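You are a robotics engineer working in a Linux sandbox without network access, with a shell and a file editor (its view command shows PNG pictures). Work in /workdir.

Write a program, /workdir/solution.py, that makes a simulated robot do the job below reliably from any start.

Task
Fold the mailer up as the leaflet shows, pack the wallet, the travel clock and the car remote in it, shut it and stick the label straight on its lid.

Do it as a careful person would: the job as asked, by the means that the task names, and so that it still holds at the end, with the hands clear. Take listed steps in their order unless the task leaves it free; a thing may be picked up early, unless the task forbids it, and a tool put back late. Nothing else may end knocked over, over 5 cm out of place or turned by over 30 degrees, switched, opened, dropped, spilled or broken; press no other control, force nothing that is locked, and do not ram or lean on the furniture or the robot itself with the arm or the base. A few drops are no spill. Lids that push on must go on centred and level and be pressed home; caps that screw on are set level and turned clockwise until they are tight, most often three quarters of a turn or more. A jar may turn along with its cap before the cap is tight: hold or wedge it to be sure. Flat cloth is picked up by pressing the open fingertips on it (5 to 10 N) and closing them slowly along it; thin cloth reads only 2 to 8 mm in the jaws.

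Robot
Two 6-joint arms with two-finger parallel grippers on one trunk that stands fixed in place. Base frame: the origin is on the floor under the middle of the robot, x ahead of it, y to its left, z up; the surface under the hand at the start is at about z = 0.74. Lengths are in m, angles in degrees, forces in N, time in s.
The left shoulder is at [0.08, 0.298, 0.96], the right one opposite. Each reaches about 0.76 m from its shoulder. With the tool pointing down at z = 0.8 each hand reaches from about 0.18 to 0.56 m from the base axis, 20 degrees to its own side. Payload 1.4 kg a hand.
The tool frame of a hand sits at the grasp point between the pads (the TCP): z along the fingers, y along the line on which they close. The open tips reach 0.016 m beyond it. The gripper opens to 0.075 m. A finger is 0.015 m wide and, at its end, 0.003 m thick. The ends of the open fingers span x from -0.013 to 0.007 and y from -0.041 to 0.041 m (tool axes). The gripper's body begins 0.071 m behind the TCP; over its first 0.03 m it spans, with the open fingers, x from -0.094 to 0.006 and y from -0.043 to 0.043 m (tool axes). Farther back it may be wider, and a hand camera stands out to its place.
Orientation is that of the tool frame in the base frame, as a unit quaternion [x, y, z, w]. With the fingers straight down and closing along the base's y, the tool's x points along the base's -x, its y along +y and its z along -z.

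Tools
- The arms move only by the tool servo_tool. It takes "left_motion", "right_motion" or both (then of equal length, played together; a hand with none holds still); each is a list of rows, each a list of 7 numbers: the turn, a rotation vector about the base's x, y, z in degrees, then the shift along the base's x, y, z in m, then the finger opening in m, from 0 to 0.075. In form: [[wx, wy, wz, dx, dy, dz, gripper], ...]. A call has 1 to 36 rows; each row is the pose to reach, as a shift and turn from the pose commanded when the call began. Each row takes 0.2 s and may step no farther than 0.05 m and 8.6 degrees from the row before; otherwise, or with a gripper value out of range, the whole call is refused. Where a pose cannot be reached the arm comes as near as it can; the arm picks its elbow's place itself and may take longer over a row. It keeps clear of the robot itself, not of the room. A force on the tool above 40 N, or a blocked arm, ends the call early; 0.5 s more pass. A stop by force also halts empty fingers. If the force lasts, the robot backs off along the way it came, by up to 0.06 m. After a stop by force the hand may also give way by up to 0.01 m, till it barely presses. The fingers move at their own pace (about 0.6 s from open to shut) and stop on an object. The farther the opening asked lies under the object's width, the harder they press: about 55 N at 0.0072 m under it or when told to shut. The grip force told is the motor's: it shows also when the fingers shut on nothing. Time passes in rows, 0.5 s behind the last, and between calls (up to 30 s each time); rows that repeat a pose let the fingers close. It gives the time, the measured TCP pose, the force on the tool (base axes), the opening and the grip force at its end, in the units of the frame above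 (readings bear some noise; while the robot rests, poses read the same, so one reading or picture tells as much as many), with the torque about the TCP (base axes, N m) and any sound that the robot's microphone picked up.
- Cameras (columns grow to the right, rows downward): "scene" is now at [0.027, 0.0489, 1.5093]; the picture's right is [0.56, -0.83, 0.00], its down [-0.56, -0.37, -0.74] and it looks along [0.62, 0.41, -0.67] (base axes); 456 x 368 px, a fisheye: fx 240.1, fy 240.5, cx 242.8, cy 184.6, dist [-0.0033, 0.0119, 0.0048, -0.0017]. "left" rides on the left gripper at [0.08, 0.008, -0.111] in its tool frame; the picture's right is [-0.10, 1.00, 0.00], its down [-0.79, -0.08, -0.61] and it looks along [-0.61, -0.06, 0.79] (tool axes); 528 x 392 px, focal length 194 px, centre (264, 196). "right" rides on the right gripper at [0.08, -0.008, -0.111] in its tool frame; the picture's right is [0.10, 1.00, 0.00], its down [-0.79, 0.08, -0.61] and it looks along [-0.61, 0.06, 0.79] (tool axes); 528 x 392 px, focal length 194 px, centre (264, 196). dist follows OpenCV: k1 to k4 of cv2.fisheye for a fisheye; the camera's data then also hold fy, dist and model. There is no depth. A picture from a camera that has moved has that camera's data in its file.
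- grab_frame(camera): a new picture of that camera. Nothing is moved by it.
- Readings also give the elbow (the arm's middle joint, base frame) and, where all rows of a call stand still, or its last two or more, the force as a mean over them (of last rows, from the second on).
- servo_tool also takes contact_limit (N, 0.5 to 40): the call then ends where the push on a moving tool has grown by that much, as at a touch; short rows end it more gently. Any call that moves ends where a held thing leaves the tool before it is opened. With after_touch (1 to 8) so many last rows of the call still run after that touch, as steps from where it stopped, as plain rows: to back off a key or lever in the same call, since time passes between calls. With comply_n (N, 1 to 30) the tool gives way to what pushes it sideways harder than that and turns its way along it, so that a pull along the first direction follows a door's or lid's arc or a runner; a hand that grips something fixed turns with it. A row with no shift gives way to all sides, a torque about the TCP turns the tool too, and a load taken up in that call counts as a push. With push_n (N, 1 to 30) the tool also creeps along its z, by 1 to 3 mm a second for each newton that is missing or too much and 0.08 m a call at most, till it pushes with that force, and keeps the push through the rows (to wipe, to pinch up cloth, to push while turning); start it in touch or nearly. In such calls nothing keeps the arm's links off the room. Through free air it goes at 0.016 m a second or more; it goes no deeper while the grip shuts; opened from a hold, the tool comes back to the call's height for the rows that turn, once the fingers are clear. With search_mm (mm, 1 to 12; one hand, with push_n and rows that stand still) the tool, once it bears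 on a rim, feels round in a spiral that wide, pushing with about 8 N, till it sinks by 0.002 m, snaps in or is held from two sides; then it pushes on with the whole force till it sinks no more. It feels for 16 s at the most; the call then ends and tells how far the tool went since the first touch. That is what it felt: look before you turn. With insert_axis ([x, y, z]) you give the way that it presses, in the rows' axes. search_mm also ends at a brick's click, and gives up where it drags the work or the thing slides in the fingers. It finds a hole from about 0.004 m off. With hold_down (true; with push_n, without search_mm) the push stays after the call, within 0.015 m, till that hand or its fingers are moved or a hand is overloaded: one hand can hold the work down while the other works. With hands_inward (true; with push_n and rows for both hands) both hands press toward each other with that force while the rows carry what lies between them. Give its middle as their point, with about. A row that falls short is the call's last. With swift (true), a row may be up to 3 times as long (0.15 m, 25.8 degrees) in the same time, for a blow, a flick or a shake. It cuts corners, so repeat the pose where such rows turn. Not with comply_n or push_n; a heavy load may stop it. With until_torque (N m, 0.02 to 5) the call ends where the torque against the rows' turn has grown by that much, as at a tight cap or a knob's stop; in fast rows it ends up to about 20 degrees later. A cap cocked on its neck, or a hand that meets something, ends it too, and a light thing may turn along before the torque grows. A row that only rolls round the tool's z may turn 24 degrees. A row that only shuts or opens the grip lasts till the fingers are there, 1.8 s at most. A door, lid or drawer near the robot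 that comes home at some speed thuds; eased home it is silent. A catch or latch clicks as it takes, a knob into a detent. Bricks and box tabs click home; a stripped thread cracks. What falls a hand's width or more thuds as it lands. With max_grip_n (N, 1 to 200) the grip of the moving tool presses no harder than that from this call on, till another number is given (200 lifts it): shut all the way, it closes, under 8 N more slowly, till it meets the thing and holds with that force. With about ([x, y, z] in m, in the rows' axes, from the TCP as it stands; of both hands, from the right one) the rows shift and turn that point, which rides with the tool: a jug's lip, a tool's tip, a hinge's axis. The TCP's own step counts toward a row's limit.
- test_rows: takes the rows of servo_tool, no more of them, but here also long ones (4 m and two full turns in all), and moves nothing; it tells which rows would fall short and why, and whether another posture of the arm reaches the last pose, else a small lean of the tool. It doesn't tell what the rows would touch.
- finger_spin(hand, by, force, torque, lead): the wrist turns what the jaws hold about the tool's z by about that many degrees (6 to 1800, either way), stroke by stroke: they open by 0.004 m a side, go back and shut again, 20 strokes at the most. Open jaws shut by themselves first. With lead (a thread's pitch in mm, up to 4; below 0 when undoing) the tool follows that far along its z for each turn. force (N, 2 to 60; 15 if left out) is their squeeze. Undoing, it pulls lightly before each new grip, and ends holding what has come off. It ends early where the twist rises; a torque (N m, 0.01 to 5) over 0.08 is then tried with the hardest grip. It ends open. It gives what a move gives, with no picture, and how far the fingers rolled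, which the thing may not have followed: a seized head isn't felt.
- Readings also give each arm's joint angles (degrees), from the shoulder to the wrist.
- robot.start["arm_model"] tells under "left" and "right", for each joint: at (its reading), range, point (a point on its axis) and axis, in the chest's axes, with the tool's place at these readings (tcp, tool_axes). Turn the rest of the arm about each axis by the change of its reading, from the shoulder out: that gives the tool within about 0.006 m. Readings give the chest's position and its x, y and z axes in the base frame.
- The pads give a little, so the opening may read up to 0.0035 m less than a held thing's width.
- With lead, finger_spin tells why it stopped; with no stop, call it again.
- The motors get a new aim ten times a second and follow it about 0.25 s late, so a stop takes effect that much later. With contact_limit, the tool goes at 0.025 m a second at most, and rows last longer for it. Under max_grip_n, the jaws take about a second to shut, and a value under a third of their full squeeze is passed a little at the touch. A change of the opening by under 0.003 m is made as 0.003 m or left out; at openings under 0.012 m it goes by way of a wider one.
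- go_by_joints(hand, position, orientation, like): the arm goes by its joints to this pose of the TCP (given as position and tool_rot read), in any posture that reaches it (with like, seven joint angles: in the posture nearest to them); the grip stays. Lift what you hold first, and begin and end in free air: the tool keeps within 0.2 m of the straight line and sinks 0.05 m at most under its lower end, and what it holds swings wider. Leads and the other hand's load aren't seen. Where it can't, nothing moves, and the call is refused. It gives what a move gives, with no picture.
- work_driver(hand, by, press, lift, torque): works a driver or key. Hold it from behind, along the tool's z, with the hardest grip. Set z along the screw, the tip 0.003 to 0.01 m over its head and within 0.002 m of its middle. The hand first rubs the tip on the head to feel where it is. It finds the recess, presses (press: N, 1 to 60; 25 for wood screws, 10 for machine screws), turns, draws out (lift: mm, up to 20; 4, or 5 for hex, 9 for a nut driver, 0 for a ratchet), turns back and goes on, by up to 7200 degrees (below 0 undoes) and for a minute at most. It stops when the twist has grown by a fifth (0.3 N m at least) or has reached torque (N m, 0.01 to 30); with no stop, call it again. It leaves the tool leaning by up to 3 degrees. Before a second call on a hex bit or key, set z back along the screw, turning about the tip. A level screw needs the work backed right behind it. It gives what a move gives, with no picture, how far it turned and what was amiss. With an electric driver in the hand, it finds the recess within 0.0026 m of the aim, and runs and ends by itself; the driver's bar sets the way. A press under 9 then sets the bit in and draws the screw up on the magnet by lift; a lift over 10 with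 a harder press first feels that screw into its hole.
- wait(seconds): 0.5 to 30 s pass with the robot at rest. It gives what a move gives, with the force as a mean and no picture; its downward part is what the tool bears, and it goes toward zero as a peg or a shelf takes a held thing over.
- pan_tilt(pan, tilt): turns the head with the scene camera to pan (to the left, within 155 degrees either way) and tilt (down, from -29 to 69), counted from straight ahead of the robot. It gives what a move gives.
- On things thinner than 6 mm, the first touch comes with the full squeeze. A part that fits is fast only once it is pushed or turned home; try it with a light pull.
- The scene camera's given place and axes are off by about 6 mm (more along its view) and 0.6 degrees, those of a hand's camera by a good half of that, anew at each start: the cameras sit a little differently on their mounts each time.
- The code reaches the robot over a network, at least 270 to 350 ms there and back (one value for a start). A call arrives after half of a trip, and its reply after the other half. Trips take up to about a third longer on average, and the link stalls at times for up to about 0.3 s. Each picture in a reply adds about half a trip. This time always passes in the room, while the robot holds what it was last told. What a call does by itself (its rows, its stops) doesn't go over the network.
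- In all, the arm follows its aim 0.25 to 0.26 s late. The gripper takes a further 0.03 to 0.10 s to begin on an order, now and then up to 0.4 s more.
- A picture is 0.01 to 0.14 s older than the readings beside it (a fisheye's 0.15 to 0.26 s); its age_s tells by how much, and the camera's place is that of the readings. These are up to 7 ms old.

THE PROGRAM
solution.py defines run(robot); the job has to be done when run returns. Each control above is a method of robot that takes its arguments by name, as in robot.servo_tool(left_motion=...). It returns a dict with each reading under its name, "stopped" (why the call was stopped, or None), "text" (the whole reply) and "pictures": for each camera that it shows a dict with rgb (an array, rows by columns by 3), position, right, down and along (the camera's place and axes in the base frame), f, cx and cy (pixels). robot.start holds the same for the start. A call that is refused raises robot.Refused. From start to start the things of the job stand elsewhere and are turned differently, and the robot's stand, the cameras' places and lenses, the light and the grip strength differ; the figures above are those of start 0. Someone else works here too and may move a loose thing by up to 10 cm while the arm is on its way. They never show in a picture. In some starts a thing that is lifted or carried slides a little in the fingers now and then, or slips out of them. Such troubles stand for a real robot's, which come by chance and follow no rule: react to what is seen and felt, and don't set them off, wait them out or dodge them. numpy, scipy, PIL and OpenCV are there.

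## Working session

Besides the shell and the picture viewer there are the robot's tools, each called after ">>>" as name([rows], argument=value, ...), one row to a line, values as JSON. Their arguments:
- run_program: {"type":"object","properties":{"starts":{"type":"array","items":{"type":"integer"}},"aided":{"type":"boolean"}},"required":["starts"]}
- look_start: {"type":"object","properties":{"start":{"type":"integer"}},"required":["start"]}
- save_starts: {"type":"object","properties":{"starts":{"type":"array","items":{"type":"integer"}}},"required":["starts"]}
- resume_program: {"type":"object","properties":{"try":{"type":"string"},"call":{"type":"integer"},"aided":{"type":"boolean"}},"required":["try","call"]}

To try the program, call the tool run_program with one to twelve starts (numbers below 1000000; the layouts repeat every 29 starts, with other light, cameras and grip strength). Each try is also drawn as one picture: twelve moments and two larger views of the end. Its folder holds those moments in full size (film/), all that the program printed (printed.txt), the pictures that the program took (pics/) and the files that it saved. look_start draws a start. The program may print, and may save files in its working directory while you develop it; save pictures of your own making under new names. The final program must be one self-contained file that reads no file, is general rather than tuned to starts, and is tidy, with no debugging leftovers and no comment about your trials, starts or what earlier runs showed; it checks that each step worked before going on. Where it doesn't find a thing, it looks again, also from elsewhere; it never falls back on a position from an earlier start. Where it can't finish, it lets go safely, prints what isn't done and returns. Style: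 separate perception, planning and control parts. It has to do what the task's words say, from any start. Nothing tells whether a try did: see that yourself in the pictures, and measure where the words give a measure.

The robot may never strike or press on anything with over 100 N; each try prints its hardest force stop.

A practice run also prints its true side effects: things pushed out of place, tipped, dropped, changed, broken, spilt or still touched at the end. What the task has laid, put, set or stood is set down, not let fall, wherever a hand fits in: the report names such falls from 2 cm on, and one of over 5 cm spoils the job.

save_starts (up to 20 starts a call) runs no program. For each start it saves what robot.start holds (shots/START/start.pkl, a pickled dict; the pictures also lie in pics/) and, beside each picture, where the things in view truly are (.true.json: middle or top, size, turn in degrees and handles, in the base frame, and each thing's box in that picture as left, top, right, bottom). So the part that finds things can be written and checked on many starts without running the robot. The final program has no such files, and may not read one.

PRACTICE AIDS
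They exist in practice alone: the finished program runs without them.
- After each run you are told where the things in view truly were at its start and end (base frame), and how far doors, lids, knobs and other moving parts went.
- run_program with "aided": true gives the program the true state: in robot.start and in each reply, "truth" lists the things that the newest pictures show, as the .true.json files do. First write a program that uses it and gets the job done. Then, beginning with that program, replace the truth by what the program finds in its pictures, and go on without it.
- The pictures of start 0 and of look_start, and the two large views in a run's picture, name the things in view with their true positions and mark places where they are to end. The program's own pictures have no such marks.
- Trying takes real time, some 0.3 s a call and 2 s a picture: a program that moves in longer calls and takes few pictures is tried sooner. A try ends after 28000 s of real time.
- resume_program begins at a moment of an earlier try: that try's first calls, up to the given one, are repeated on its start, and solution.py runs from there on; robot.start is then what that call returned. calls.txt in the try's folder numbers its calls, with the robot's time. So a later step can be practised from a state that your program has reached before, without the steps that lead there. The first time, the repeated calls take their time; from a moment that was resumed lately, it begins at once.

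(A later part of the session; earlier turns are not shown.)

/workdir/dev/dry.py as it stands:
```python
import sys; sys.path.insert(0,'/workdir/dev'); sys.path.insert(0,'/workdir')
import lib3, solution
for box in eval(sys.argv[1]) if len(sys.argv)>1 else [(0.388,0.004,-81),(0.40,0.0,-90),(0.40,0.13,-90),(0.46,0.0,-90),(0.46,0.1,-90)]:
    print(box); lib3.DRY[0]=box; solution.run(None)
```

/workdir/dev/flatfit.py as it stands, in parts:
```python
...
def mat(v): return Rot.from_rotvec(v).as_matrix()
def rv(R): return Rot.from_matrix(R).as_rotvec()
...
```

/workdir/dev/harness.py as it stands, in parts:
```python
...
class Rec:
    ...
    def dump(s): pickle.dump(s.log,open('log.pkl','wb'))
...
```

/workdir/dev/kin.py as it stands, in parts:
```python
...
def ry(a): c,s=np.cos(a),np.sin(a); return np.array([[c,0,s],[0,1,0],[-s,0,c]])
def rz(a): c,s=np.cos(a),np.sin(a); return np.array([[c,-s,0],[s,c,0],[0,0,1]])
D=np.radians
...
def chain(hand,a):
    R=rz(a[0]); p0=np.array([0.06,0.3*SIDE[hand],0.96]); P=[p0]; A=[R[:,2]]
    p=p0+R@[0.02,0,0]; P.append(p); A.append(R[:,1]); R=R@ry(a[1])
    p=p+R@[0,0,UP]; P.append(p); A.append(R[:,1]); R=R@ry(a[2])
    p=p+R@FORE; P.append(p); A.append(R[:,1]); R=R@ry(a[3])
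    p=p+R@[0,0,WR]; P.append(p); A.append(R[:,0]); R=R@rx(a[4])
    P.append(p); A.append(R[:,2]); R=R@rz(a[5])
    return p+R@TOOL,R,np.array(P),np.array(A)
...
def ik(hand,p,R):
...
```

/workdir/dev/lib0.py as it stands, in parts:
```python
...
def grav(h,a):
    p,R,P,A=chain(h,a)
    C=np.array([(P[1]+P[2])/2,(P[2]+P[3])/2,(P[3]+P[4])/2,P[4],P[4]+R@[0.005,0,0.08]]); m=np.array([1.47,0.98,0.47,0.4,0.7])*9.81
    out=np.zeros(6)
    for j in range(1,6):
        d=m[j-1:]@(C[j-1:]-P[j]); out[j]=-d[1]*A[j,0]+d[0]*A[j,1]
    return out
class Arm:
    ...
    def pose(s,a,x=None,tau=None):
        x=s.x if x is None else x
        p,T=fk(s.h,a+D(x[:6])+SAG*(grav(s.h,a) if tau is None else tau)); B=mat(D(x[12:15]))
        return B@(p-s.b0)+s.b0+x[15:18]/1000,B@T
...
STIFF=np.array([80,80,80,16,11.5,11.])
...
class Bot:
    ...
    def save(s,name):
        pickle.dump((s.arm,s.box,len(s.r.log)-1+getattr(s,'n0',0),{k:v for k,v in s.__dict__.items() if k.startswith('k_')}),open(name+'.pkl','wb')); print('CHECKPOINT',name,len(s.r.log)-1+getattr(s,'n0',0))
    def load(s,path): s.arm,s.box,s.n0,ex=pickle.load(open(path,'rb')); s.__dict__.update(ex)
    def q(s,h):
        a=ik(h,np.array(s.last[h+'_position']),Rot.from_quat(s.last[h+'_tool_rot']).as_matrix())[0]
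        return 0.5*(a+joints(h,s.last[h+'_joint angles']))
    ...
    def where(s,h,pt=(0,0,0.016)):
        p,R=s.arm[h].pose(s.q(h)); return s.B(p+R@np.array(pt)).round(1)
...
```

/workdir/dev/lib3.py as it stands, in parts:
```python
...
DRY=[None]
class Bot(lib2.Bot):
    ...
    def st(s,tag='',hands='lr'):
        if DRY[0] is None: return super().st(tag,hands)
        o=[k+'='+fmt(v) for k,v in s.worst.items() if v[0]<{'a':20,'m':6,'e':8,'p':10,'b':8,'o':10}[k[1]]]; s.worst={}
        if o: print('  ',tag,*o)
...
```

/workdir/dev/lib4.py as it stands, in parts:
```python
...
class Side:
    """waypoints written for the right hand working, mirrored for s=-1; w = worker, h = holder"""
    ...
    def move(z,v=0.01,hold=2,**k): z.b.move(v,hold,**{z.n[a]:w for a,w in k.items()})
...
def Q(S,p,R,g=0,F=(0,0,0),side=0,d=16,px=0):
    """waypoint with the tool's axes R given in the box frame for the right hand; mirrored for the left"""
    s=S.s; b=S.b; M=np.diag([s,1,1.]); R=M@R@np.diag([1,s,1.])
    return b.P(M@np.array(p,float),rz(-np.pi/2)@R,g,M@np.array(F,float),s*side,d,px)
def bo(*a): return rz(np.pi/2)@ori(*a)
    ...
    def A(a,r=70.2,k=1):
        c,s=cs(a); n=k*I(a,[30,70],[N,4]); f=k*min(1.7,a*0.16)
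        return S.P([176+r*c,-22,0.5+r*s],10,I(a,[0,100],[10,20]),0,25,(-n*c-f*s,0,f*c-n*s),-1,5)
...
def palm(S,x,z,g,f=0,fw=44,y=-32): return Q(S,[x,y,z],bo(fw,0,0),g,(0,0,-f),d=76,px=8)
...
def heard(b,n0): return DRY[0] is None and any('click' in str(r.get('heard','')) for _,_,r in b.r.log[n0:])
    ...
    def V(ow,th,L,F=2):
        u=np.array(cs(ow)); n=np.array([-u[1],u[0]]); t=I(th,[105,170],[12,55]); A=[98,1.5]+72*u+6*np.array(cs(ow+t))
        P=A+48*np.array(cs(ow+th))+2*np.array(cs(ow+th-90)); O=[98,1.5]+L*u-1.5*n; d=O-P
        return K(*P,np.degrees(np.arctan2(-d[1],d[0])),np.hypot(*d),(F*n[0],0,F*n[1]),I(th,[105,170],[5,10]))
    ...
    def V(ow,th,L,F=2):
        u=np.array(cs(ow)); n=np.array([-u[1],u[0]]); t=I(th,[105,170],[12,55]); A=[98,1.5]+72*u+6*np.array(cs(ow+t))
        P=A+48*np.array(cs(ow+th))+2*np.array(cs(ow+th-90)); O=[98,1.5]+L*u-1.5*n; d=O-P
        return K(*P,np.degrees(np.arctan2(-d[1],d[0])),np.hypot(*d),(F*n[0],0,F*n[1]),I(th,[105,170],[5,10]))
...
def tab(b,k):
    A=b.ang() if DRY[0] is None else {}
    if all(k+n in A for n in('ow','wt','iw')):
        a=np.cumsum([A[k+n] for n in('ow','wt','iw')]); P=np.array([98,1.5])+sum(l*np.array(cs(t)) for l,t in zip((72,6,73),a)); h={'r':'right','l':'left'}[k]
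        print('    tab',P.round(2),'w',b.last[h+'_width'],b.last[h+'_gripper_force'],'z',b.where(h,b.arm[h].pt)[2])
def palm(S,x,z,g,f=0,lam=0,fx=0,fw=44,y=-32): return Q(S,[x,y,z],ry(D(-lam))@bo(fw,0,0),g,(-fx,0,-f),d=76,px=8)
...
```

>>> resume_program(try="071_start11", call=221, aided=true)

```text
start 11: the program crashed; ended at 639 s after 13 calls; force stops 1, the hardest at 40 N; side effects: post box front is still touched; picture: runs/074_start11/film.png
truly, at the start (base frame, m): mailer middle [0.388, 0.004, 0.741], turned -81.0 degrees; wallet middle [0.401, 0.49, 0.748], turned 153.0 degrees; mailer inside top [0.392, 0.005, 0.743], turned -81.0 degrees; travel clock middle [0.325, 0.33, 0.748], turned 50.0 degrees; car remote middle [0.535, -0.195, 0.748], turned 34.0 degrees; label middle [0.376, -0.354, 0.815], turned -106.0 degrees; mailer left inner wall middle [0.355, 0.213, 0.741], turned to -0.0 degrees (shut 90.0, open 0.0); mailer left wall top middle [0.361, 0.175, 0.741], turned to -0.0 degrees (shut 90.0, open 0.0); mailer left outer wall middle [0.367, 0.137, 0.741], turned to -0.0 degrees (shut 90.0, open 0.0); label feeder middle [0.422, -0.367, 0.777], turned -106.0 degrees; mailer left back ear middle [0.451, 0.133, 0.741], turned to 0.0 degrees (shut 90.0, open 0.0); mailer left front ear middle [0.288, 0.107, 0.741], turned to -0.0 degrees (shut 90.0, open 0.0); mailer left lid wing middle [0.534, 0.142, 0.741], turned to 0.0 degrees (shut 90.0, open 0.0); mailer back wall middle [0.471, 0.018, 0.741], turned to -0.0 degrees (shut 90.0, open 0.0); mailer front wall middle [0.305, -0.009, 0.741], turned to 0.0 degrees (shut 90.0, open 0.0); mailer lid middle [0.553, 0.031, 0.741], turned to -0.0 degrees (shut 90.0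, open 0.0)
truly, at the end (base frame, m): mailer middle [0.416, 0.029, 0.742], turned -90.0 degrees; travel clock middle [0.325, 0.33, 0.748], turned 50.0 degrees; mailer left outer wall middle [0.417, 0.128, 0.778], turned to 89.6 degrees (shut 90.0, open 0.0); mailer left inner wall middle [0.417, 0.121, 0.778], turned to 86.0 degrees (shut 90.0, open 0.0); mailer left back ear middle [0.444, 0.124, 0.776], turned to 89.4 degrees (shut 90.0, open 0.0); mailer left front ear middle [0.389, 0.124, 0.776], turned to 89.4 degrees (shut 90.0, open 0.0); mailer left wall top middle [0.417, 0.124, 0.813], turned to 93.4 degrees (shut 90.0, open 0.0); mailer front wall middle [0.367, 0.03, 0.777], turned to 90.0 degrees (shut 90.0, open 0.0); mailer right inner wall middle [0.415, -0.062, 0.778], turned to 88.0 degrees (shut 90.0, open 0.0); mailer right outer wall middle [0.415, -0.069, 0.777], turned to 89.6 degrees (shut 90.0, open 0.0); mailer right wall top middle [0.415, -0.066, 0.813], turned to 91.4 degrees (shut 90.0, open 0.0); mailer left lid wing middle [0.468, 0.142, 0.859], turned to -0.4 degrees (shut 90.0, open 0.0); mailer back wall middle [0.465, 0.029, 0.777], turned to 89.5 degrees (shut 90.0, open 0.0); mailer lid middle [0.467, 0.029, 0.86], turned to -1.3 degrees (shut 90.0, open 0.0); mailer right lid wing middle [0.466, -0.084, 0.859], turned to -0.4 degrees (shut 90.0, open 0.0); mailer tuck flap middle [0.469, 0.029, 0.939], turned to 0.9 degrees (shut 90.0, open 0.0)
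truly, parts that move: mailer left inner wall turns from 90 (shut) to 0 (open) degrees: -0 at the start, -0 to 126.9 on the way, 86 at the end; mailer left wall top turns from 90 (shut) to 0 (open) degrees: -0 at the start, -0 to 93.4 on the way, 93.4 at the end; mailer left outer wall turns from 90 (shut) to 0 (open) degrees: -0 at the start, -0 to 90.4 on the way, 89.6 at the end; mailer left back ear turns from 90 (shut) to 0 (open) degrees: 0 at the start, 0 to 89.4 on the way, 89.4 at the end; mailer left front ear turns from 90 (shut) to 0 (open) degrees: -0 at the start, -0 to 90.1 on the way, 89.4 at the end; mailer left lid wing turns from 90 (shut) to 0 (open) degrees: 0 at the start, -0.4 to 0 on the way, -0.4 at the end; mailer back wall turns from 90 (shut) to 0 (open) degrees: -0 at the start, -0 to 89.5 on the way, 89.5 at the end; mailer front wall turns from 90 (shut) to 0 (open) degrees: 0 at the start, 0 to 90 on the way, 90 at the end
  3.5 ] w 0.0282 1.1 z 67.7
f22 [90.3, 77.5, 91.3] [-90.7 -44.2  66.4] [-5.8, 2.9, 26.0]     tab [77.95  3.08] w 0.0282 0.7 z 66.4
f30 [90.3, 78.0, 90.6] [-91.7 -47.4  61.7] [-5.5, 2.9, 31.8]     tab [77.69  3.08] w 0.0283 1.7 z 61.7
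ease [89.2, 67.5, 100.1] [-89.5 -40.1  71.6] [-0.9, -0.5, -0.5]     tab [76.82  4.79] w 0.0254 0.4 z 71.6
up [88.9, 61.7, 101.3] [-87.6 -35.9  78.2] [0.0, -1.1, -1.7]     tab [71.48  7.04] w 0.0254 0.7 z 78.2
shut [90.2, 63.9, 116.0] [-94.5 -34.4  79.8] [1.2, -1.4, -0.2]     tab [92.48  3.12] w 0.0083 56.7 z 79.8
f8 [90.2, 63.5, 116.3] [-94.8 -35.5  77.8] [-3.5, 0.1, 14.9]     tab [92.37  3.16] w 0.0082 55.8 z 77.8
f16 [90.2, 63.5, 116.4] [-94.9 -36.5  76.3] [-6.9, 0.1, 21.1]     tab [92.5   3.16] w 0.0082 56.1 z 76.3
f24 [90.2, 63.5, 116.3] [-96.  -39.1  71.5] [-9.0, 1.3, 27.5]     tab [92.37  3.16] w 0.0082 56.3 z 71.5
Traceback (most recent call last):
  File "solution.py", line 19, in run
    go('open',palm(S,95,75,14,24))
    ~~^^^^^^^^^^^^^^^^^^^^^^^^^^^^
  File "solution.py", line 6, in go
    S.move(v,w=list(way),hold=hold)
    ~~~~~~^^^^^^^^^^^^^^^^^^^^^^^^^
  File "/workdir/dev/lib4.py", line 9, in move
    def move(z,v=0.01,hold=2,**k): z.b.move(v,hold,**{z.n[a]:w for a,w in k.items()})
                                   ~~~~~~~~^^^^^^^^^^^^^^^^^^^^^^^^^^^^^^^^^^^^^^^^^^
  File "/workdir/dev/lib2.py", line 25, in move
    s.play({{'l':'left','r':'right'}[h]:s.lpath({'l':'left','r':'right'}[h],w,v) for h,w in k.items()},hold)
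    ~~~~~~^^^^^^^^^^^^^^^^^^^^^^^^^^^^^^^^^^^^^^^^^^^^^^^^^^^^^^^^^^^^^^^^^^^^^^^^^^^^^^^^^^^^^^^^^^^^^^^^^^
  File "/workdir/dev/lib3.py", line 23, in play
    if DRY[0] is None: return super().play(paths,hold,**kw)
                              ~~~~~~~~~~~~^^^^^^^^^^^^^^^^^
  File "/workdir/dev/lib1.py", line 15, in play
    return super().play(out,hold,**kw)
           ~~~~~~~~~~~~^^^^^^^^^^^^^^^
  File "/workdir/dev/lib0.py", line 61, in play
    if 'held thing' not in s.last['stopped']: raise RuntimeError(s.last['stopped'])
                                              ^^^^^^^^^^^^^^^^^^^^^^^^^^^^^^^^^^^^^
RuntimeError: stopped in row 2 (left hand): the force on the tool passed its limit at 40 N (the readings are from after the stop); the commanded pose is now the measured one
```

```bash
cd /workdir; cut -c1-200 runs/074_start11/printed.txt | head -14; tail -15 runs/074_start11/calls.txt | cut -c1-200; python3 - <<'E'
import pickle
L=pickle.load(open('/workdir/runs/074_start11/log.pkl','rb'))
print(L[-1][2]['text'][:1500])
E
```

```text
shut [90.4, 56.0, 123.4] [-94.8 -39.   85.6] [-4.8, 1.7, 5.8]     tab [92.25  3.82] w 0.008 54.9 z 85.6
touch [90.4, 58.1, 121.4] [-94.7 -39.3  83.8] [-10.0, 2.4, 22.2]     tab [92.25  3.63] w 0.0082 54.9 z 83.8
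open [90.3, 56.6, 113.4] [-93.  -41.1  71.4] [-5.6, 3.1, 10.1]     tab [80.3   4.82] w 0.0283 1.7 z 71.4
f14 [90.3, 73.6, 95.1] [-90.6 -43.6  67.7] [-5.0, 2.7, 15.8]     tab [77.93  3.5 ] w 0.0282 1.1 z 67.7
f22 [90.3, 77.5, 91.3] [-90.7 -44.2  66.4] [-5.8, 2.9, 26.0]     tab [77.95  3.08] w 0.0282 0.7 z 66.4
f30 [90.3, 78.0, 90.6] [-91.7 -47.4  61.7] [-5.5, 2.9, 31.8]     tab [77.69  3.08] w 0.0283 1.7 z 61.7
ease [89.2, 67.5, 100.1] [-89.5 -40.1  71.6] [-0.9, -0.5, -0.5]     tab [76.82  4.79] w 0.0254 0.4 z 71.6
up [88.9, 61.7, 101.3] [-87.6 -35.9  78.2] [0.0, -1.1, -1.7]     tab [71.48  7.04] w 0.0254 0.7 z 78.2
shut [90.2, 63.9, 116.0] [-94.5 -34.4  79.8] [1.2, -1.4, -0.2]     tab [92.48  3.12] w 0.0083 56.7 z 79.8
f8 [90.2, 63.5, 116.3] [-94.8 -35.5  77.8] [-3.5, 0.1, 14.9]     tab [92.37  3.16] w 0.0082 55.8 z 77.8
f16 [90.2, 63.5, 116.4] [-94.9 -36.5  76.3] [-6.9, 0.1, 21.1]     tab [92.5   3.16] w 0.0082 56.1 z 76.3
f24 [90.2, 63.5, 116.3] [-96.  -39.1  71.5] [-9.0, 1.3, 27.5]     tab [92.37  3.16] w 0.0082 56.3 z 71.5
Traceback (most recent call last):
220 611.0 s servo_tool
221 612.0 s servo_tool
222 613.6 s servo_tool
223 615.6 s servo_tool
224 617.3 s servo_tool
225 619.5 s servo_tool
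226 621.7 s servo_tool
227 623.9 s servo_tool
228 628.0 s servo_tool
229 629.6 s servo_tool
230 631.2 s servo_tool
231 633.4 s servo_tool
232 635.6 s servo_tool
233 637.9 s servo_tool
234 639.0 s servo_tool
time_s: 639.0
left_position: [0.4222, 0.1256, 0.7722]
left_tool_rot: [0.011, 0.927, 0.008, 0.375]
left_contact_force: [0.4, -0.6, 1.0]
left_mean force: [-7.1, 0.07, 25.91]
left_ft_torque: [0.03, -0.05, 0.07]
left_width: 0.0182
left_gripper_force: 0.1
left_joint angles: [32.4, 28.6, 0.0, 132.3, -19.9, 112.2, 23.1]
left_elbow: [0.1841, 0.222, 1.1919]
right_position: [0.3684, -0.0059, 0.7909]
right_tool_rot: [0.707, -0.66, -0.163, -0.193]
right_contact_force: [0.0, -0.5, -0.2]
right_mean force: [-0.8, -0.16, 18.13]
right_ft_torque: [-0.06, -0.02, -0.01]
right_width: 0.0021
right_gripper_force: 55.9
right_joint angles: [39.8, 33.5, 0.0, 107.8, 18.0, 68.9, -50.2]
right_elbow: [0.187, -0.1941, 1.1799]
left joints allow a turn about the tool's z of: [50.0, -90.0]
chest position: [-0.0, -0.0001, 0.9601]
chest axes: [[1.0, 0.0, 0.0], [0.0, 1.0, 0.0], [0.0, 0.0, 1.0]]
head pan, tilt: [0.1, 61.9]
heard: click
stops so far: 1, the hardest at 40 N
stopped in row 2 (left hand): the force on the tool passed its limit at 40 N (the readings are from after the stop); the commanded pose is now the measured one
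```

View /workdir/runs/074_start11/film.png

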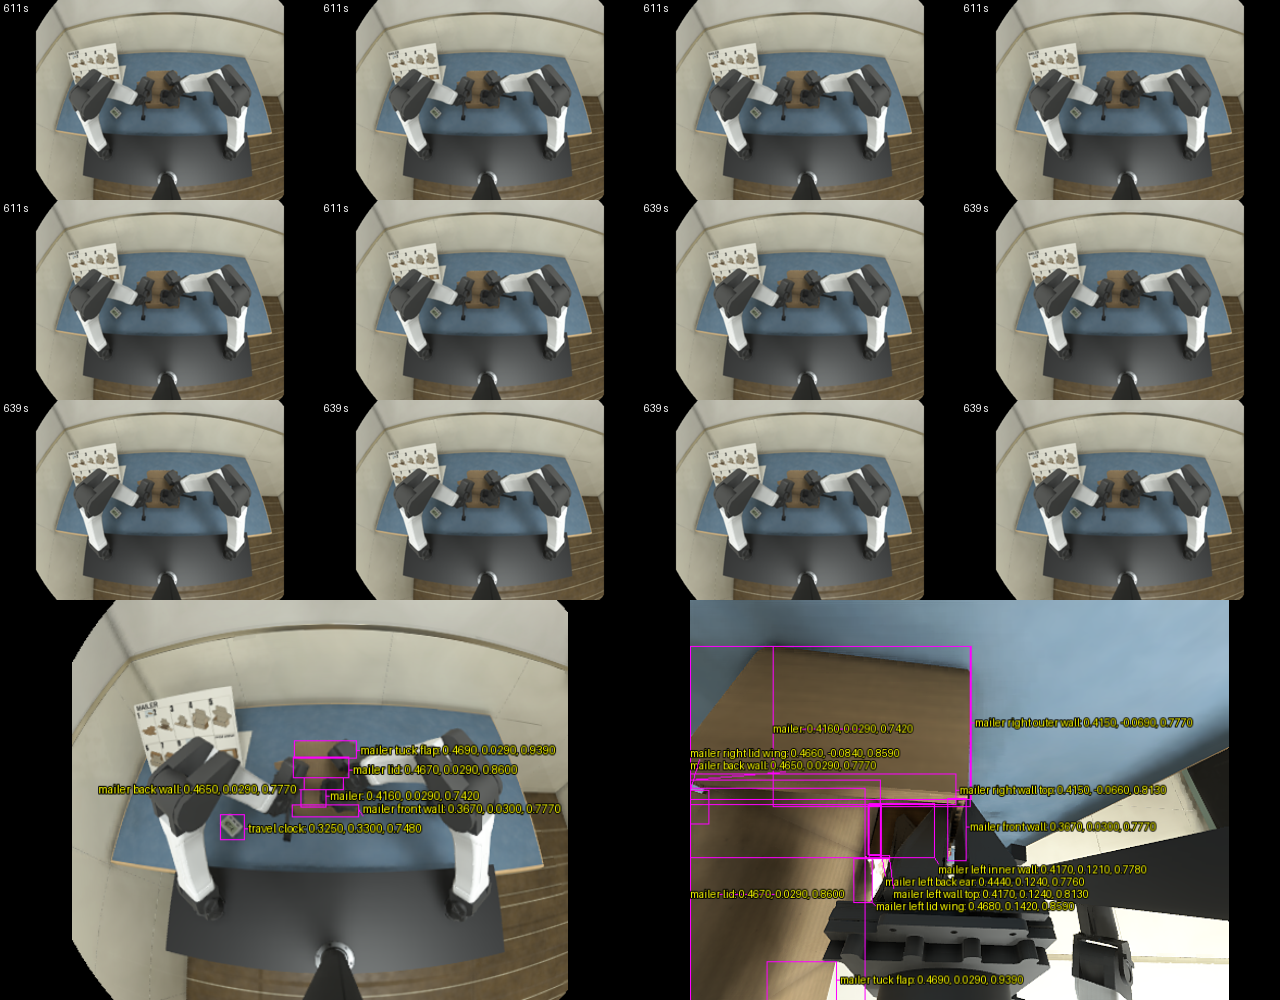

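```bash
cd /workdir; cat runs/068_start11/solution.py; cat > solution.py <<'E'
import sys; sys.path.insert(0,'/workdir/dev')
from lib4 import *
def run(robot):
    b=Bot(robot); b.load('/workdir/runs/068_start11/V.pkl'); R,L=Side(b,1),Side(b,-1); S=R; w='r'; h='right'
    def go(tag,*way,v=0.01,hold=3):
        S.move(v,w=list(way),hold=hold)
        if DRY[0]: b.st(tag)
        else: A=b.ang(); print(tag,[round(A.get(k,0)) for k in('fw','bw','row','rwt','riw')],b.where(h,b.arm[h].pt),b.last[h+'_contact_force'],b.last.get('heard',''),end=''); tab(b,w) if all(w+k in A for k in('ow','wt','iw')) else print()
    try:
        go('touch',palm(S,95,76,16,0),palm(S,95,75,16,10),v=0.005)
        for k in range(3):
            go('shut',palm(S,95,75,0,12))
            go('press',palm(S,95,75,0,18),hold=0)
            go('open',palm(S,95,75,40,18,0,2),hold=4)
            if heard(b,0): break
        go('ease',palm(S,95,80,20,0)); b.save('p')
    finally: b.r.dump()
E
python3 dev/dry.py "[(0.41,0.035,-89)]"
```

```text
import sys; sys.path.insert(0,'/workdir/dev')
from lib4 import *
def run(robot):
    b=Bot(robot); b.load('/workdir/runs/050_start11/walls.pkl'); R,L=Side(b,1),Side(b,-1)
    try:
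        b.retrue(); st=dict(fw=81,bw=79,liw=50,riw=50); b.exp=st; b.skip=('liw','fw')
        b.move(l=[grip(L,72,g=0),grip(L,72,g=30),grip(L,55,g=30),grip(L,55,g=30,r=130)],hold=3); b.goto(l=L.P([150,-40,170],10,30,45,30)); b.retrue()
        holdfront(L); st['fw']=90; b.st('anchor',''); b.retrue()
        ears(R,st,79,90); st['bw']=59; b.retrue(); b.exp=st; hoist(R,35); b.save('raisedR'); roll(R,True); b.save('V'); latch(R); b.save('pressed')
    finally: b.r.dump()
(0.41, 0.035, -89)
```

>>> resume_program(try="068_start11", call=135, aided=true)

```text
start 11: the program ran to its end; ended at 400 s after 13 calls; force stops 0; side effects: post box front is still touched; post box right inner is still touched; picture: runs/075_start11/film.png
truly, at the start (base frame, m): mailer middle [0.388, 0.004, 0.741], turned -81.0 degrees; wallet middle [0.401, 0.49, 0.748], turned 153.0 degrees; mailer inside top [0.392, 0.005, 0.743], turned -81.0 degrees; travel clock middle [0.325, 0.33, 0.748], turned 50.0 degrees; car remote middle [0.535, -0.195, 0.748], turned 34.0 degrees; label middle [0.376, -0.354, 0.815], turned -106.0 degrees; mailer left inner wall middle [0.355, 0.213, 0.741], turned to -0.0 degrees (shut 90.0, open 0.0); mailer left wall top middle [0.361, 0.175, 0.741], turned to -0.0 degrees (shut 90.0, open 0.0); mailer left outer wall middle [0.367, 0.137, 0.741], turned to -0.0 degrees (shut 90.0, open 0.0); label feeder middle [0.422, -0.367, 0.777], turned -106.0 degrees; mailer left back ear middle [0.451, 0.133, 0.741], turned to 0.0 degrees (shut 90.0, open 0.0); mailer left front ear middle [0.288, 0.107, 0.741], turned to -0.0 degrees (shut 90.0, open 0.0); mailer left lid wing middle [0.534, 0.142, 0.741], turned to 0.0 degrees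 (shut 90.0, open 0.0); mailer back wall middle [0.471, 0.018, 0.741], turned to -0.0 degrees (shut 90.0, open 0.0); mailer front wall middle [0.305, -0.009, 0.741], turned to 0.0 degrees (shut 90.0, open 0.0); mailer lid middle [0.553, 0.031, 0.741], turned to -0.0 degrees (shut 90.0, open 0.0)
truly, at the end (base frame, m): mailer middle [0.412, 0.034, 0.742], turned -88.0 degrees; mailer inside top [0.416, 0.035, 0.743], turned -88.0 degrees; travel clock middle [0.325, 0.33, 0.748], turned 50.0 degrees; car remote middle [0.535, -0.195, 0.748], turned 34.0 degrees; mailer right inner wall middle [0.414, -0.053, 0.782], turned to 109.7 degrees (shut 90.0, open 0.0); mailer right outer wall middle [0.414, -0.064, 0.777], turned to 89.6 degrees (shut 90.0, open 0.0); mailer right wall top middle [0.414, -0.061, 0.814], turned to 61.6 degrees (shut 90.0, open 0.0); mailer right front ear middle [0.387, -0.061, 0.776], turned to 89.4 degrees (shut 90.0, open 0.0); mailer right back ear middle [0.462, -0.059, 0.782], turned to 89.2 degrees (shut 90.0, open 0.0); mailer front wall middle [0.362, 0.033, 0.777], turned to 89.6 degrees (shut 90.0, open 0.0); mailer left front ear middle [0.359, 0.15, 0.775], turned to -1.2 degrees (shut 90.0, open 0.0); mailer left outer wall middle [0.408, 0.168, 0.742], turned to 0.5 degrees (shut 90.0, open 0.0); mailer back wall middle [0.479, 0.036, 0.772], turned to 59.7 degrees (shut 90.0, open 0.0); mailer right lid wing middle [0.522, -0.075, 0.843], turned to 1.3 degrees (shut 90.0, open 0.0); mailer left back ear middle [0.475, 0.153, 0.771], turned to -1.3 degrees (shut 90.0, open 0.0); mailer lid middle [0.52, 0.038, 0.844], turned to 0.3 degrees (shut 90.0, open 0.0)
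truly, parts that move: mailer left inner wall turns from 90 (shut) to 0 (open) degrees: -0 at the start, -0 to -0 on the way, -0 at the end; mailer left wall top turns from 90 (shut) to 0 (open) degrees: -0 at the start, -0 to -0 on the way, -0 at the end; mailer left outer wall turns from 90 (shut) to 0 (open) degrees: -0 at the start, -0 to 0.6 on the way, 0.5 at the end; mailer left back ear turns from 90 (shut) to 0 (open) degrees: 0 at the start, -1.3 to 0 on the way, -1.3 at the end; mailer left front ear turns from 90 (shut) to 0 (open) degrees: -0 at the start, -1.2 to -0 on the way, -1.2 at the end; mailer left lid wing turns from 90 (shut) to 0 (open) degrees: 0 at the start, 0 to 0 on the way, 0 at the end; mailer back wall turns from 90 (shut) to 0 (open) degrees: -0 at the start, -0 to 59.7 on the way, 59.7 at the end; mailer front wall turns from 90 (shut) to 0 (open) degrees: 0 at the start, 0 to 90.1 on the way, 89.6 at the end
touch [90, 59, 90, 49, 124] [ 92.3 -34.5  72.2] [-1.2, 0.2, 11.0]     tab [84.19  4.95] w 0.0149 0.9 z 72.2
shut [90, 59, 90, 57, 122] [ 94.5 -34.8  71.4] [0.7, 1.1, 12.3]     tab [92.31  3.72] w 0.0082 52.4 z 71.4
press [90, 59, 90, 58, 122] [ 94.7 -35.6  70.2] [-2.0, 0.1, 19.1]     tab [92.28  3.67] w 0.0082 52.9 z 70.2
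open [90, 60, 88, 59, 92] [ 84.1 -35.7  71.1] [-1.7, 1.4, 17.0]     tab [57.29 14.71] w 0.04 0.0 z 71.1
shut [90, 60, 90, 69, 111] [ 94.8 -34.6  70.3] [-1.9, -0.5, 11.3]     tab [92.54  2.68] w 0.0083 56.0 z 70.3
press [90, 60, 90, 69, 111] [ 94.4 -35.5  69.3] [0.5, 1.7, 20.7]     tab [92.54  2.68] w 0.0083 56.2 z 69.3
open [90, 60, 88, 69, 82] [ 83.3 -35.7  70.1] [-0.7, 2.1, 16.0]     tab [56.87 13.64] w 0.0402 0.1 z 70.1
shut [90, 60, 90, 69, 111] [ 94.9 -34.6  70.5] [-2.5, -0.8, 10.7]     tab [92.53  2.66] w 0.0083 55.8 z 70.5
press [90, 60, 90, 69, 111] [ 94.7 -35.2  69.3] [-2.0, -0.5, 19.1]     tab [92.51  2.62] w 0.0083 56.4 z 69.3
open [90, 60, 88, 71, 80] [ 83.5 -35.5  70.1] [0.6, 2.4, 16.6]     tab [56.8  13.46] w 0.0402 0.0 z 70.1
STOP stopped in row 7 (right hand): the held thing left the tool;
ease [90, 60, 90, 62, 110] [ 94.3 -34.6  79.2] [1.4, 0.8, -1.7]     tab [81.7   4.31] w 0.0202 0.8 z 79.2
CHECKPOINT p 148
```

```bash
cd /workdir; for r in 069 070; do cat runs/${r}_start11/solution.py; cut -c1-200 runs/${r}_start11/printed.txt; done
```

```text
import sys; sys.path.insert(0,'/workdir/dev')
from lib4 import *
def run(robot):
    b=Bot(robot); b.load('/workdir/runs/068_start11/V.pkl'); R,L=Side(b,1),Side(b,-1); S=R; w='r'
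    try:
        S.move(0.004,w=[palm(S,95,76,16,3),palm(S,95,75,16,20)],hold=1); b.st('p20',w); tab(b,w)
        for g in (10.5,10,9.5,9,8.5):
            S.move(w=[palm(S,95,75,g,20)],hold=4); b.st('g%.1f'%g,''); tab(b,w)
            if heard(b,0): break
            S.move(w=[palm(S,95,75,14,20)],hold=2); tab(b,w)
        S.move(w=[palm(S,95,75,14,27)],hold=2); b.st('p27',''); tab(b,w); b.save('p')
    finally: b.r.dump()
p20 r [ 92 -36  70] [-1 -3 22] bw=59 fw=90 rbe=90 rfe=90 riw=118 row=90 rwt=55 [0 1 1] 1 0
    tab [84.67  4.38] w 0.0147 0.2 z 69.9
g10.5 bw=59 fw=90 rbe=90 rfe=90 riw=115 row=90 rwt=64 [0 1 1] 1 0
    tab [91.82  3.09] w 0.0096 0.1 z 69.3
    tab [86.88  2.79] w 0.0136 0.1 z 68.7
g10.0 bw=59 fw=90 rbe=90 rfe=90 riw=109 row=90 rwt=69 [0 1 1] 1 0
    tab [89.84  2.65] w 0.0106 8.1 z 68.7
    tab [89.94  2.6 ] w 0.0134 0.0 z 68.8
g9.5 bw=59 fw=90 rbe=90 rfe=90 riw=109 row=90 rwt=69 [0 1 1] 1 0
    tab [89.97  2.65] w 0.0106 8.6 z 68.7
    tab [90.07  2.6 ] w 0.0144 0.0 z 68.8
g9.0 bw=59 fw=90 rbe=90 rfe=90 riw=109 row=90 rwt=69 [0 1 1] 1 0
    tab [90.23  2.64] w 0.0104 9.3 z 68.7
    tab [90.19  2.59] w 0.0144 0.0 z 68.5
g8.5 bw=59 fw=90 rbe=90 rfe=90 riw=109 row=90 rwt=69 [0 1 1] 1 0
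    tab [90.22  2.63] w 0.0104 9.1 z 68.7
    tab [90.19  2.59] w 0.0142 0.0 z 68.7
p27 bw=59 fw=90 rbe=89 rfe=90 riw=108 row=90 rwt=70 [0 1 1] 1 0
    tab [90.18  2.56] w 0.0144 0.0 z 62.9
CHECKPOINT p 147
import sys; sys.path.insert(0,'/workdir/dev')
from lib4 import *
def run(robot):
    b=Bot(robot); b.load('/workdir/runs/068_start11/V.pkl'); R,L=Side(b,1),Side(b,-1); S=R; w='r'
    try:
        S.move(w=[palm(S,95,88,11)],hold=3); tab(b,w)
        S.move(0.004,w=[palm(S,95,77,11,0),palm(S,95,76,11,12,4,3)],hold=1); b.st('p12',w); tab(b,w)
        for lam,f in ((4,12),(6,14),(8,16),(10,18),(10,24)):
            S.move(w=[palm(S,95,76,16,f,lam,3)],hold=3); b.st('lam%d'%lam,w); tab(b,w)
            if heard(b,0): break
        b.save('p')
    finally: b.r.dump()
    tab [84.34  5.12] w 0.0122 9.6 z 91.1
STOP stopped in row 9 (right hand): the held thing left the tool;
p12 r [ 89 -34  71] [2 2 8] bw=59 fw=90 rbe=90 rfe=90 riw=118 row=90 rwt=61 [0 2 2] 1 0
    tab [91.48  3.41] w 0.0107 1.0 z 71.4
lam4 r [ 87 -35  71] [ 2  1 10] bw=59 fw=90 rbe=90 rfe=90 riw=113 row=90 rwt=61 [0 2 2] 1 0
    tab [84.49  3.83] w 0.0158 1.4 z 71.4
lam6 r [ 86 -35  70] [ 1  1 11] bw=59 fw=90 rbe=90 rfe=90 riw=106 row=90 rwt=69 [0 2 1] 1 0
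    tab [85.66  2.93] w 0.0158 0.9 z 70.3
lam8 r [ 86 -35  69] [ 3 -1 15] bw=59 fw=90 rbe=90 rfe=90 riw=105 row=90 rwt=70 [0 2 1] 1 0
    tab [85.87  2.78] w 0.0168 6.8 z 69.4
lam10 r [ 85 -35  69] [ 5 -2 17] bw=59 fw=90 rbe=90 rfe=93 riw=106 row=90 rwt=69 [0 2 1] 1 0
    tab [86.14  2.8 ] w 0.0174 9.9 z 69.3
lam10 r [ 85 -36  68] [ 3 -2 24] bw=59 fw=90 rbe=90 rfe=93 riw=106 row=90 rwt=69 [0 2 1] 1 0
    tab [86.39  2.78] w 0.0173 8.9 z 67.8
CHECKPOINT p 143
```

```bash
cd /workdir; cat > dev/lib5.py <<'E'
from lib4 import *
import lib0, lib1, lib2, lib3
def solve(s,p,R,F=None):
    B=mat(D(s.x[12:15])); a,m=ik(s.h,B.T@(np.asarray(p)-s.b0-s.x[15:18]/1000)+s.b0,B.T@R)
    a=a-D(s.x[:6]); a=a-SAG*grav(s.h,a)
    if F is not None:
        t,T,P,A=chain(s.h,a); tau=((np.cross(t+T@np.array(getattr(s,'pt',(0,0,0.016)))-P,F[:3])+F[3:])*A).sum(1); a=a+tau*(1/STIFF+SAG)
    return a,m
lib0.Arm.solve=solve
def lpath(s,h,way,v=0.01,w=6,g=None):
    A=s.arm[h]; out=[]; g=A.g if g is None else g; six=lambda F: np.r_[F,np.zeros(6-len(F))]
    for wp in way:
        p,R,g,F,A.pt=wp; F0=six(getattr(A,'F',np.zeros(3))); A.F=F=six(F); p0,R0=A.goal; d=rv(R@R0.T); pt=np.array(A.pt); c0,c=p0+R0@pt,p+R@pt
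        n=max(1,int(np.ceil(max(np.linalg.norm(p-p0)/v,np.linalg.norm(d)/D(w),np.linalg.norm((F-F0)*[1,1,1,10,10,10])/2.5)-1e-6)))
        for i in range(1,n+1):
            Ri=mat(d*i/n)@R0; pi=c0+(c-c0)*i/n-Ri@pt; a,m=A.solve(pi,Ri,F0+(F-F0)*i/n); out.append((a,g,A.solve(pi,Ri)[0]))
            if m<0: raise RuntimeError('UNREACHABLE %s %s %s'%(h,p,np.degrees(a).round()))
        A.goal=(p,R)
    return out
Bot.lpath=lpath
def heel(S,x,z,g,f=0,lam=0,psi=0,fx=0,P=0,fw=44,y=-32):
    """palm on the roll; lam, psi swing the tips outward; P: outward push of the inner fingertip, borne by the palm"""
    R=rz(D(-psi))@ry(D(-lam))@bo(fw,0,0); w=list(Q(S,[x,y,z],R,g,(-fx,0,-f),d=76,px=8))
    w[3]=np.r_[w[3],np.cross(w[1]@[-0.008,0,0.073],S.b.Fb([S.s*P,0,0]))]; return w
E
cat > solution.py <<'E'
import sys; sys.path.insert(0,'/workdir/dev')
from lib5 import *
def run(robot):
    b=Bot(robot); b.load('/workdir/runs/068_start11/V.pkl'); R,L=Side(b,1),Side(b,-1); S=R; w='r'; h='right'
    def go(tag,*way,v=0.01,hold=3):
        S.move(v,w=list(way),hold=hold)
        if DRY[0]: b.st(tag)
        else:
            A=b.ang(); T=rz(b.box[2]).T@b.arm[h].pose(b.q(h))[1]
            print(tag,[round(A.get(k,0)) for k in('fw','bw','row','rwt','riw')],b.where(h,b.arm[h].pt),b.where(h)[0],np.round(b.last[h+'_contact_force']),b.last.get('heard',''),end=''); tab(b,w) if all(w+k in A for k in('ow','wt','iw')) else print()
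    try:
        go('shut',heel(S,95,86,0))
        go('yaw',heel(S,96,86,26),heel(S,97,84,26,0,0,-10,1.5),hold=2)
        go('touch',heel(S,97,76,26,0,0,-10,1.5),heel(S,97,75,26,10,0,-10,1.5),v=0.005,hold=2)
        go('mid',heel(S,97,75,26,10,2,0,1,2),hold=2)
        go('roll',heel(S,96,75,26,10,8,0,1,6))
        for f,P in ((17,8),(24,10),(30,14)):
            go('f%d'%f,heel(S,96,75,26,f,8,0,1,P))
            if heard(b,0): break
        b.save('p')
        go('ease',heel(S,96,80,26))
    finally: b.r.dump()
E
python3 dev/dry.py "[(0.41,0.035,-89)]"
```

```text
(0.41, 0.035, -89)
   roll aa=18:motor/j5
   f17 aa=8:rail/j5
   f24 aa=6:f+/j5
   f30 ro=5:offset aa=5:f+/j5
   ease aa=7:f+/j5
```

>>> resume_program(try="068_start11", call=135, aided=true)

```text
start 11: the program ran to its end; ended at 395 s after 9 calls; force stops 0; side effects: post box front is still touched; post box right inner is still touched; picture: runs/076_start11/film.png
truly, at the start (base frame, m): mailer middle [0.388, 0.004, 0.741], turned -81.0 degrees; wallet middle [0.401, 0.49, 0.748], turned 153.0 degrees; mailer inside top [0.392, 0.005, 0.743], turned -81.0 degrees; travel clock middle [0.325, 0.33, 0.748], turned 50.0 degrees; car remote middle [0.535, -0.195, 0.748], turned 34.0 degrees; label middle [0.376, -0.354, 0.815], turned -106.0 degrees; mailer left inner wall middle [0.355, 0.213, 0.741], turned to -0.0 degrees (shut 90.0, open 0.0); mailer left wall top middle [0.361, 0.175, 0.741], turned to -0.0 degrees (shut 90.0, open 0.0); mailer left outer wall middle [0.367, 0.137, 0.741], turned to -0.0 degrees (shut 90.0, open 0.0); label feeder middle [0.422, -0.367, 0.777], turned -106.0 degrees; mailer left back ear middle [0.451, 0.133, 0.741], turned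 to 0.0 degrees (shut 90.0, open 0.0); mailer left front ear middle [0.288, 0.107, 0.741], turned to -0.0 degrees (shut 90.0, open 0.0); mailer left lid wing middle [0.534, 0.142, 0.741], turned to 0.0 degrees (shut 90.0, open 0.0); mailer back wall middle [0.471, 0.018, 0.741], turned to -0.0 degrees (shut 90.0, open 0.0); mailer front wall middle [0.305, -0.009, 0.741], turned to 0.0 degrees (shut 90.0, open 0.0); mailer lid middle [0.553, 0.031, 0.741], turned to -0.0 degrees (shut 90.0, open 0.0)
truly, at the end (base frame, m): mailer middle [0.411, 0.035, 0.742], turned -88.0 degrees; mailer inside top [0.415, 0.035, 0.743], turned -88.0 degrees; travel clock middle [0.325, 0.33, 0.748], turned 50.0 degrees; car remote middle [0.535, -0.195, 0.748], turned 34.0 degrees; mailer right outer wall middle [0.414, -0.063, 0.777], turned to 89.4 degrees (shut 90.0, open 0.0); mailer right inner wall middle [0.414, -0.05, 0.782], turned to 109.4 degrees (shut 90.0, open 0.0); mailer right wall top middle [0.414, -0.061, 0.814], turned to 58.3 degrees (shut 90.0, open 0.0); mailer right back ear middle [0.462, -0.058, 0.782], turned to 89.1 degrees (shut 90.0, open 0.0); mailer right front ear middle [0.387, -0.061, 0.776], turned to 89.4 degrees (shut 90.0, open 0.0); mailer front wall middle [0.362, 0.034, 0.777], turned to 89.9 degrees (shut 90.0, open 0.0); mailer left front ear middle [0.357, 0.15, 0.775], turned to -1.2 degrees (shut 90.0, open 0.0); mailer left outer wall middle [0.406, 0.169, 0.742], turned to 0.6 degrees (shut 90.0, open 0.0); mailer back wall middle [0.478, 0.038, 0.772], turned to 59.5 degrees (shut 90.0, open 0.0); mailer right lid wing middle [0.522, -0.074, 0.843], turned to 1.3 degrees (shut 90.0, open 0.0); mailer left back ear middle [0.473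, 0.154, 0.77], turned to -1.3 degrees (shut 90.0, open 0.0); mailer lid middle [0.52, 0.039, 0.844], turned to 0.3 degrees (shut 90.0, open 0.0)
truly, parts that move: mailer left inner wall turns from 90 (shut) to 0 (open) degrees: -0 at the start, -0 to -0 on the way, -0 at the end; mailer left wall top turns from 90 (shut) to 0 (open) degrees: -0 at the start, -0 to -0 on the way, -0 at the end; mailer left outer wall turns from 90 (shut) to 0 (open) degrees: -0 at the start, -0 to 0.6 on the way, 0.6 at the end; mailer left back ear turns from 90 (shut) to 0 (open) degrees: 0 at the start, -1.3 to 0 on the way, -1.3 at the end; mailer left front ear turns from 90 (shut) to 0 (open) degrees: -0 at the start, -1.2 to -0 on the way, -1.2 at the end; mailer left lid wing turns from 90 (shut) to 0 (open) degrees: 0 at the start, 0 to 0 on the way, 0 at the end; mailer back wall turns from 90 (shut) to 0 (open) degrees: -0 at the start, -0 to 59.5 on the way, 59.5 at the end; mailer front wall turns from 90 (shut) to 0 (open) degrees: 0 at the start, 0 to 90.1 on the way, 89.9 at the end
shut [90, 59, 90, 56, 124] [ 95.2 -38.   89.4] 94.7 [-4. -1.  6.]     tab [92.14  3.84] w 0.0082 46.3 z 89.4
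yaw [90, 59, 90, 40, 119] [ 95.8 -31.   86.5] 85.4 [-1. -0.  1.]     tab [67.07 10.35] w 0.0262 0.8 z 86.5
touch [90, 59, 90, 46, 117] [ 95.5 -33.2  72.6] 84.7 [-1. -1. 11.]     tab [72.76  7.97] w 0.0262 0.3 z 72.6
mid [90, 59, 90, 63, 110] [ 93.7 -33.1  71.6] 94.4 [-1. -0.  9.]     tab [83.5   3.75] w 0.0262 0.8 z 71.6
roll [90, 59, 90, 69, 109] [ 93.8 -32.6  70.8] 100.5 [-1. -1.  8.]     tab [89.98  2.69] w 0.0262 0.7 z 70.8
f17 [90, 59, 90, 70, 108] [ 93.9 -32.9  69.9] 100.6 [-1.  1. 17.]     tab [90.08  2.63] w 0.0262 1.1 z 69.9
f24 [90, 59, 90, 70, 108] [ 94.1 -34.8  68.1] 101.2 [-4. -0. 24.]     tab [90.08  2.63] w 0.0266 2.9 z 68.1
f30 [90, 59, 90, 70, 108] [ 96.6 -38.1  62.3] 104.6 [-2.  2. 27.]     tab [90.21  2.62] w 0.0269 3.6 z 62.3
CHECKPOINT p 143
ease [90, 60, 89, 58, 109] [ 93.7 -32.8  78.2] 92.9 [ 0.  1. -1.]     tab [77.39  5.54] w 0.0261 0.3 z 78.2
```

```bash
cd /workdir; cat > solution.py <<'E'
import sys; sys.path.insert(0,'/workdir/dev')
from lib5 import *
def run(robot):
    b=Bot(robot); b.load('/workdir/runs/076_start11/p.pkl'); R,L=Side(b,1),Side(b,-1); S=R; w='r'; h='right'
    def go(tag,*way,v=0.01,hold=3):
        S.move(v,w=list(way),hold=hold)
        if DRY[0]: b.st(tag)
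        else:
            A=b.ang(); T=rz(b.box[2]).T@b.arm[h].pose(b.q(h))[1]
            print(tag,[round(A.get(k,0)) for k in('fw','bw','row','rwt','riw')],b.where(h,b.arm[h].pt),b.where(h)[0],np.round(b.last[h+'_contact_force']),b.last.get('heard',''),end=''); tab(b,w) if all(w+k in A for k in('ow','wt','iw')) else print()
    try:
        go('f24',heel(S,96,75,26,24,8,0,1,10),hold=1)
        for g in (22,18,14,0):
            go('g%d'%g,heel(S,96,75,g,24,8,0,1,10),hold=4)
            if heard(b,0): break
        else:
            go('flat',heel(S,95,75,0,28,0,0,1,0))
            go('open',heel(S,95,75,14,28,0,0,1,0))
        b.save('p')
        go('ease',heel(S,96,80,26))
    finally: b.r.dump()
E
python3 dev/dry.py "[(0.41,0.035,-89)]"
```

```text
(0.41, 0.035, -89)
   f24 aa=6:f+/j5
   g22 aa=6:f+/j5
   g18 aa=6:f+/j5
   g14 aa=6:f+/j5
   g0 aa=6:f+/j5
   flat aa=7:f+/j5
   open aa=19:f+/j5
   ease aa=19:f+/j5
```

>>> resume_program(try="076_start11", call=143, aided=true)

```text
start 11: the program ran to its end; ended at 398 s after 3 calls; force stops 0; side effects: post box front is still touched; picture: runs/077_start11/film.png
truly, at the start (base frame, m): mailer middle [0.388, 0.004, 0.741], turned -81.0 degrees; wallet middle [0.401, 0.49, 0.748], turned 153.0 degrees; mailer inside top [0.392, 0.005, 0.743], turned -81.0 degrees; travel clock middle [0.325, 0.33, 0.748], turned 50.0 degrees; car remote middle [0.535, -0.195, 0.748], turned 34.0 degrees; label middle [0.376, -0.354, 0.815], turned -106.0 degrees; mailer left inner wall middle [0.355, 0.213, 0.741], turned to -0.0 degrees (shut 90.0, open 0.0); mailer left wall top middle [0.361, 0.175, 0.741], turned to -0.0 degrees (shut 90.0, open 0.0); mailer left outer wall middle [0.367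, 0.137, 0.741], turned to -0.0 degrees (shut 90.0, open 0.0); label feeder middle [0.422, -0.367, 0.777], turned -106.0 degrees; mailer left back ear middle [0.451, 0.133, 0.741], turned to 0.0 degrees (shut 90.0, open 0.0); mailer left front ear middle [0.288, 0.107, 0.741], turned to -0.0 degrees (shut 90.0, open 0.0); mailer left lid wing middle [0.534, 0.142, 0.741], turned to 0.0 degrees (shut 90.0, open 0.0); mailer back wall middle [0.471, 0.018, 0.741], turned to -0.0 degrees (shut 90.0, open 0.0); mailer front wall middle [0.305, -0.009, 0.741], turned to 0.0 degrees (shut 90.0, open 0.0); mailer lid middle [0.553, 0.031, 0.741], turned to -0.0 degrees (shut 90.0, open 0.0)
truly, at the end (base frame, m): mailer middle [0.411, 0.035, 0.742], turned -88.0 degrees; mailer inside top [0.415, 0.035, 0.743], turned -88.0 degrees; travel clock middle [0.325, 0.33, 0.748], turned 50.0 degrees; car remote middle [0.535, -0.195, 0.748], turned 34.0 degrees; mailer right outer wall middle [0.414, -0.063, 0.777], turned to 89.6 degrees (shut 90.0, open 0.0); mailer right inner wall middle [0.414, -0.056, 0.777], turned to 85.7 degrees (shut 90.0, open 0.0); mailer right wall top middle [0.414, -0.06, 0.812], turned to 93.7 degrees (shut 90.0, open 0.0); mailer right back ear middle [0.462, -0.058, 0.782], turned to 89.2 degrees (shut 90.0, open 0.0); mailer right front ear middle [0.386, -0.061, 0.776], turned to 89.4 degrees (shut 90.0, open 0.0); mailer front wall middle [0.362, 0.034, 0.777], turned to 89.9 degrees (shut 90.0, open 0.0); mailer left front ear middle [0.357, 0.15, 0.775], turned to -1.2 degrees (shut 90.0, open 0.0); mailer left outer wall middle [0.406, 0.169, 0.742], turned to 0.6 degrees (shut 90.0, open 0.0); mailer back wall middle [0.478, 0.038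, 0.772], turned to 59.5 degrees (shut 90.0, open 0.0); mailer right lid wing middle [0.522, -0.074, 0.843], turned to 1.3 degrees (shut 90.0, open 0.0); mailer left back ear middle [0.473, 0.154, 0.77], turned to -1.3 degrees (shut 90.0, open 0.0); mailer lid middle [0.52, 0.039, 0.844], turned to 0.3 degrees (shut 90.0, open 0.0)
truly, parts that move: mailer left inner wall turns from 90 (shut) to 0 (open) degrees: -0 at the start, -0 to -0 on the way, -0 at the end; mailer left wall top turns from 90 (shut) to 0 (open) degrees: -0 at the start, -0 to -0 on the way, -0 at the end; mailer left outer wall turns from 90 (shut) to 0 (open) degrees: -0 at the start, -0 to 0.6 on the way, 0.6 at the end; mailer left back ear turns from 90 (shut) to 0 (open) degrees: 0 at the start, -1.3 to 0 on the way, -1.3 at the end; mailer left front ear turns from 90 (shut) to 0 (open) degrees: -0 at the start, -1.2 to -0 on the way, -1.2 at the end; mailer left lid wing turns from 90 (shut) to 0 (open) degrees: 0 at the start, 0 to 0 on the way, 0 at the end; mailer back wall turns from 90 (shut) to 0 (open) degrees: -0 at the start, -0 to 59.5 on the way, 59.5 at the end; mailer front wall turns from 90 (shut) to 0 (open) degrees: 0 at the start, 0 to 90.1 on the way, 89.9 at the end
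f24 [90, 59, 90, 70, 108] [ 94.3 -35.   67.7] 101.7 [-4. -0. 25.]     tab [90.08  2.63] w 0.0267 3.7 z 67.7
NOTE heard click
g22 [90, 60, 90, 95, 85] [ 93.8 -35.2  64.7] 101.0 [-2.  3. 23.] click    tab [92.52 -0.  ] w 0.0218 0.1 z 64.7
CHECKPOINT p 145
ease [90, 60, 90, 94, 86] [ 97.2 -33.2  77.9] 97.5 [ 0.  1. -1.]     tab [91.24  0.16] w 0.0258 0.1 z 77.9
```

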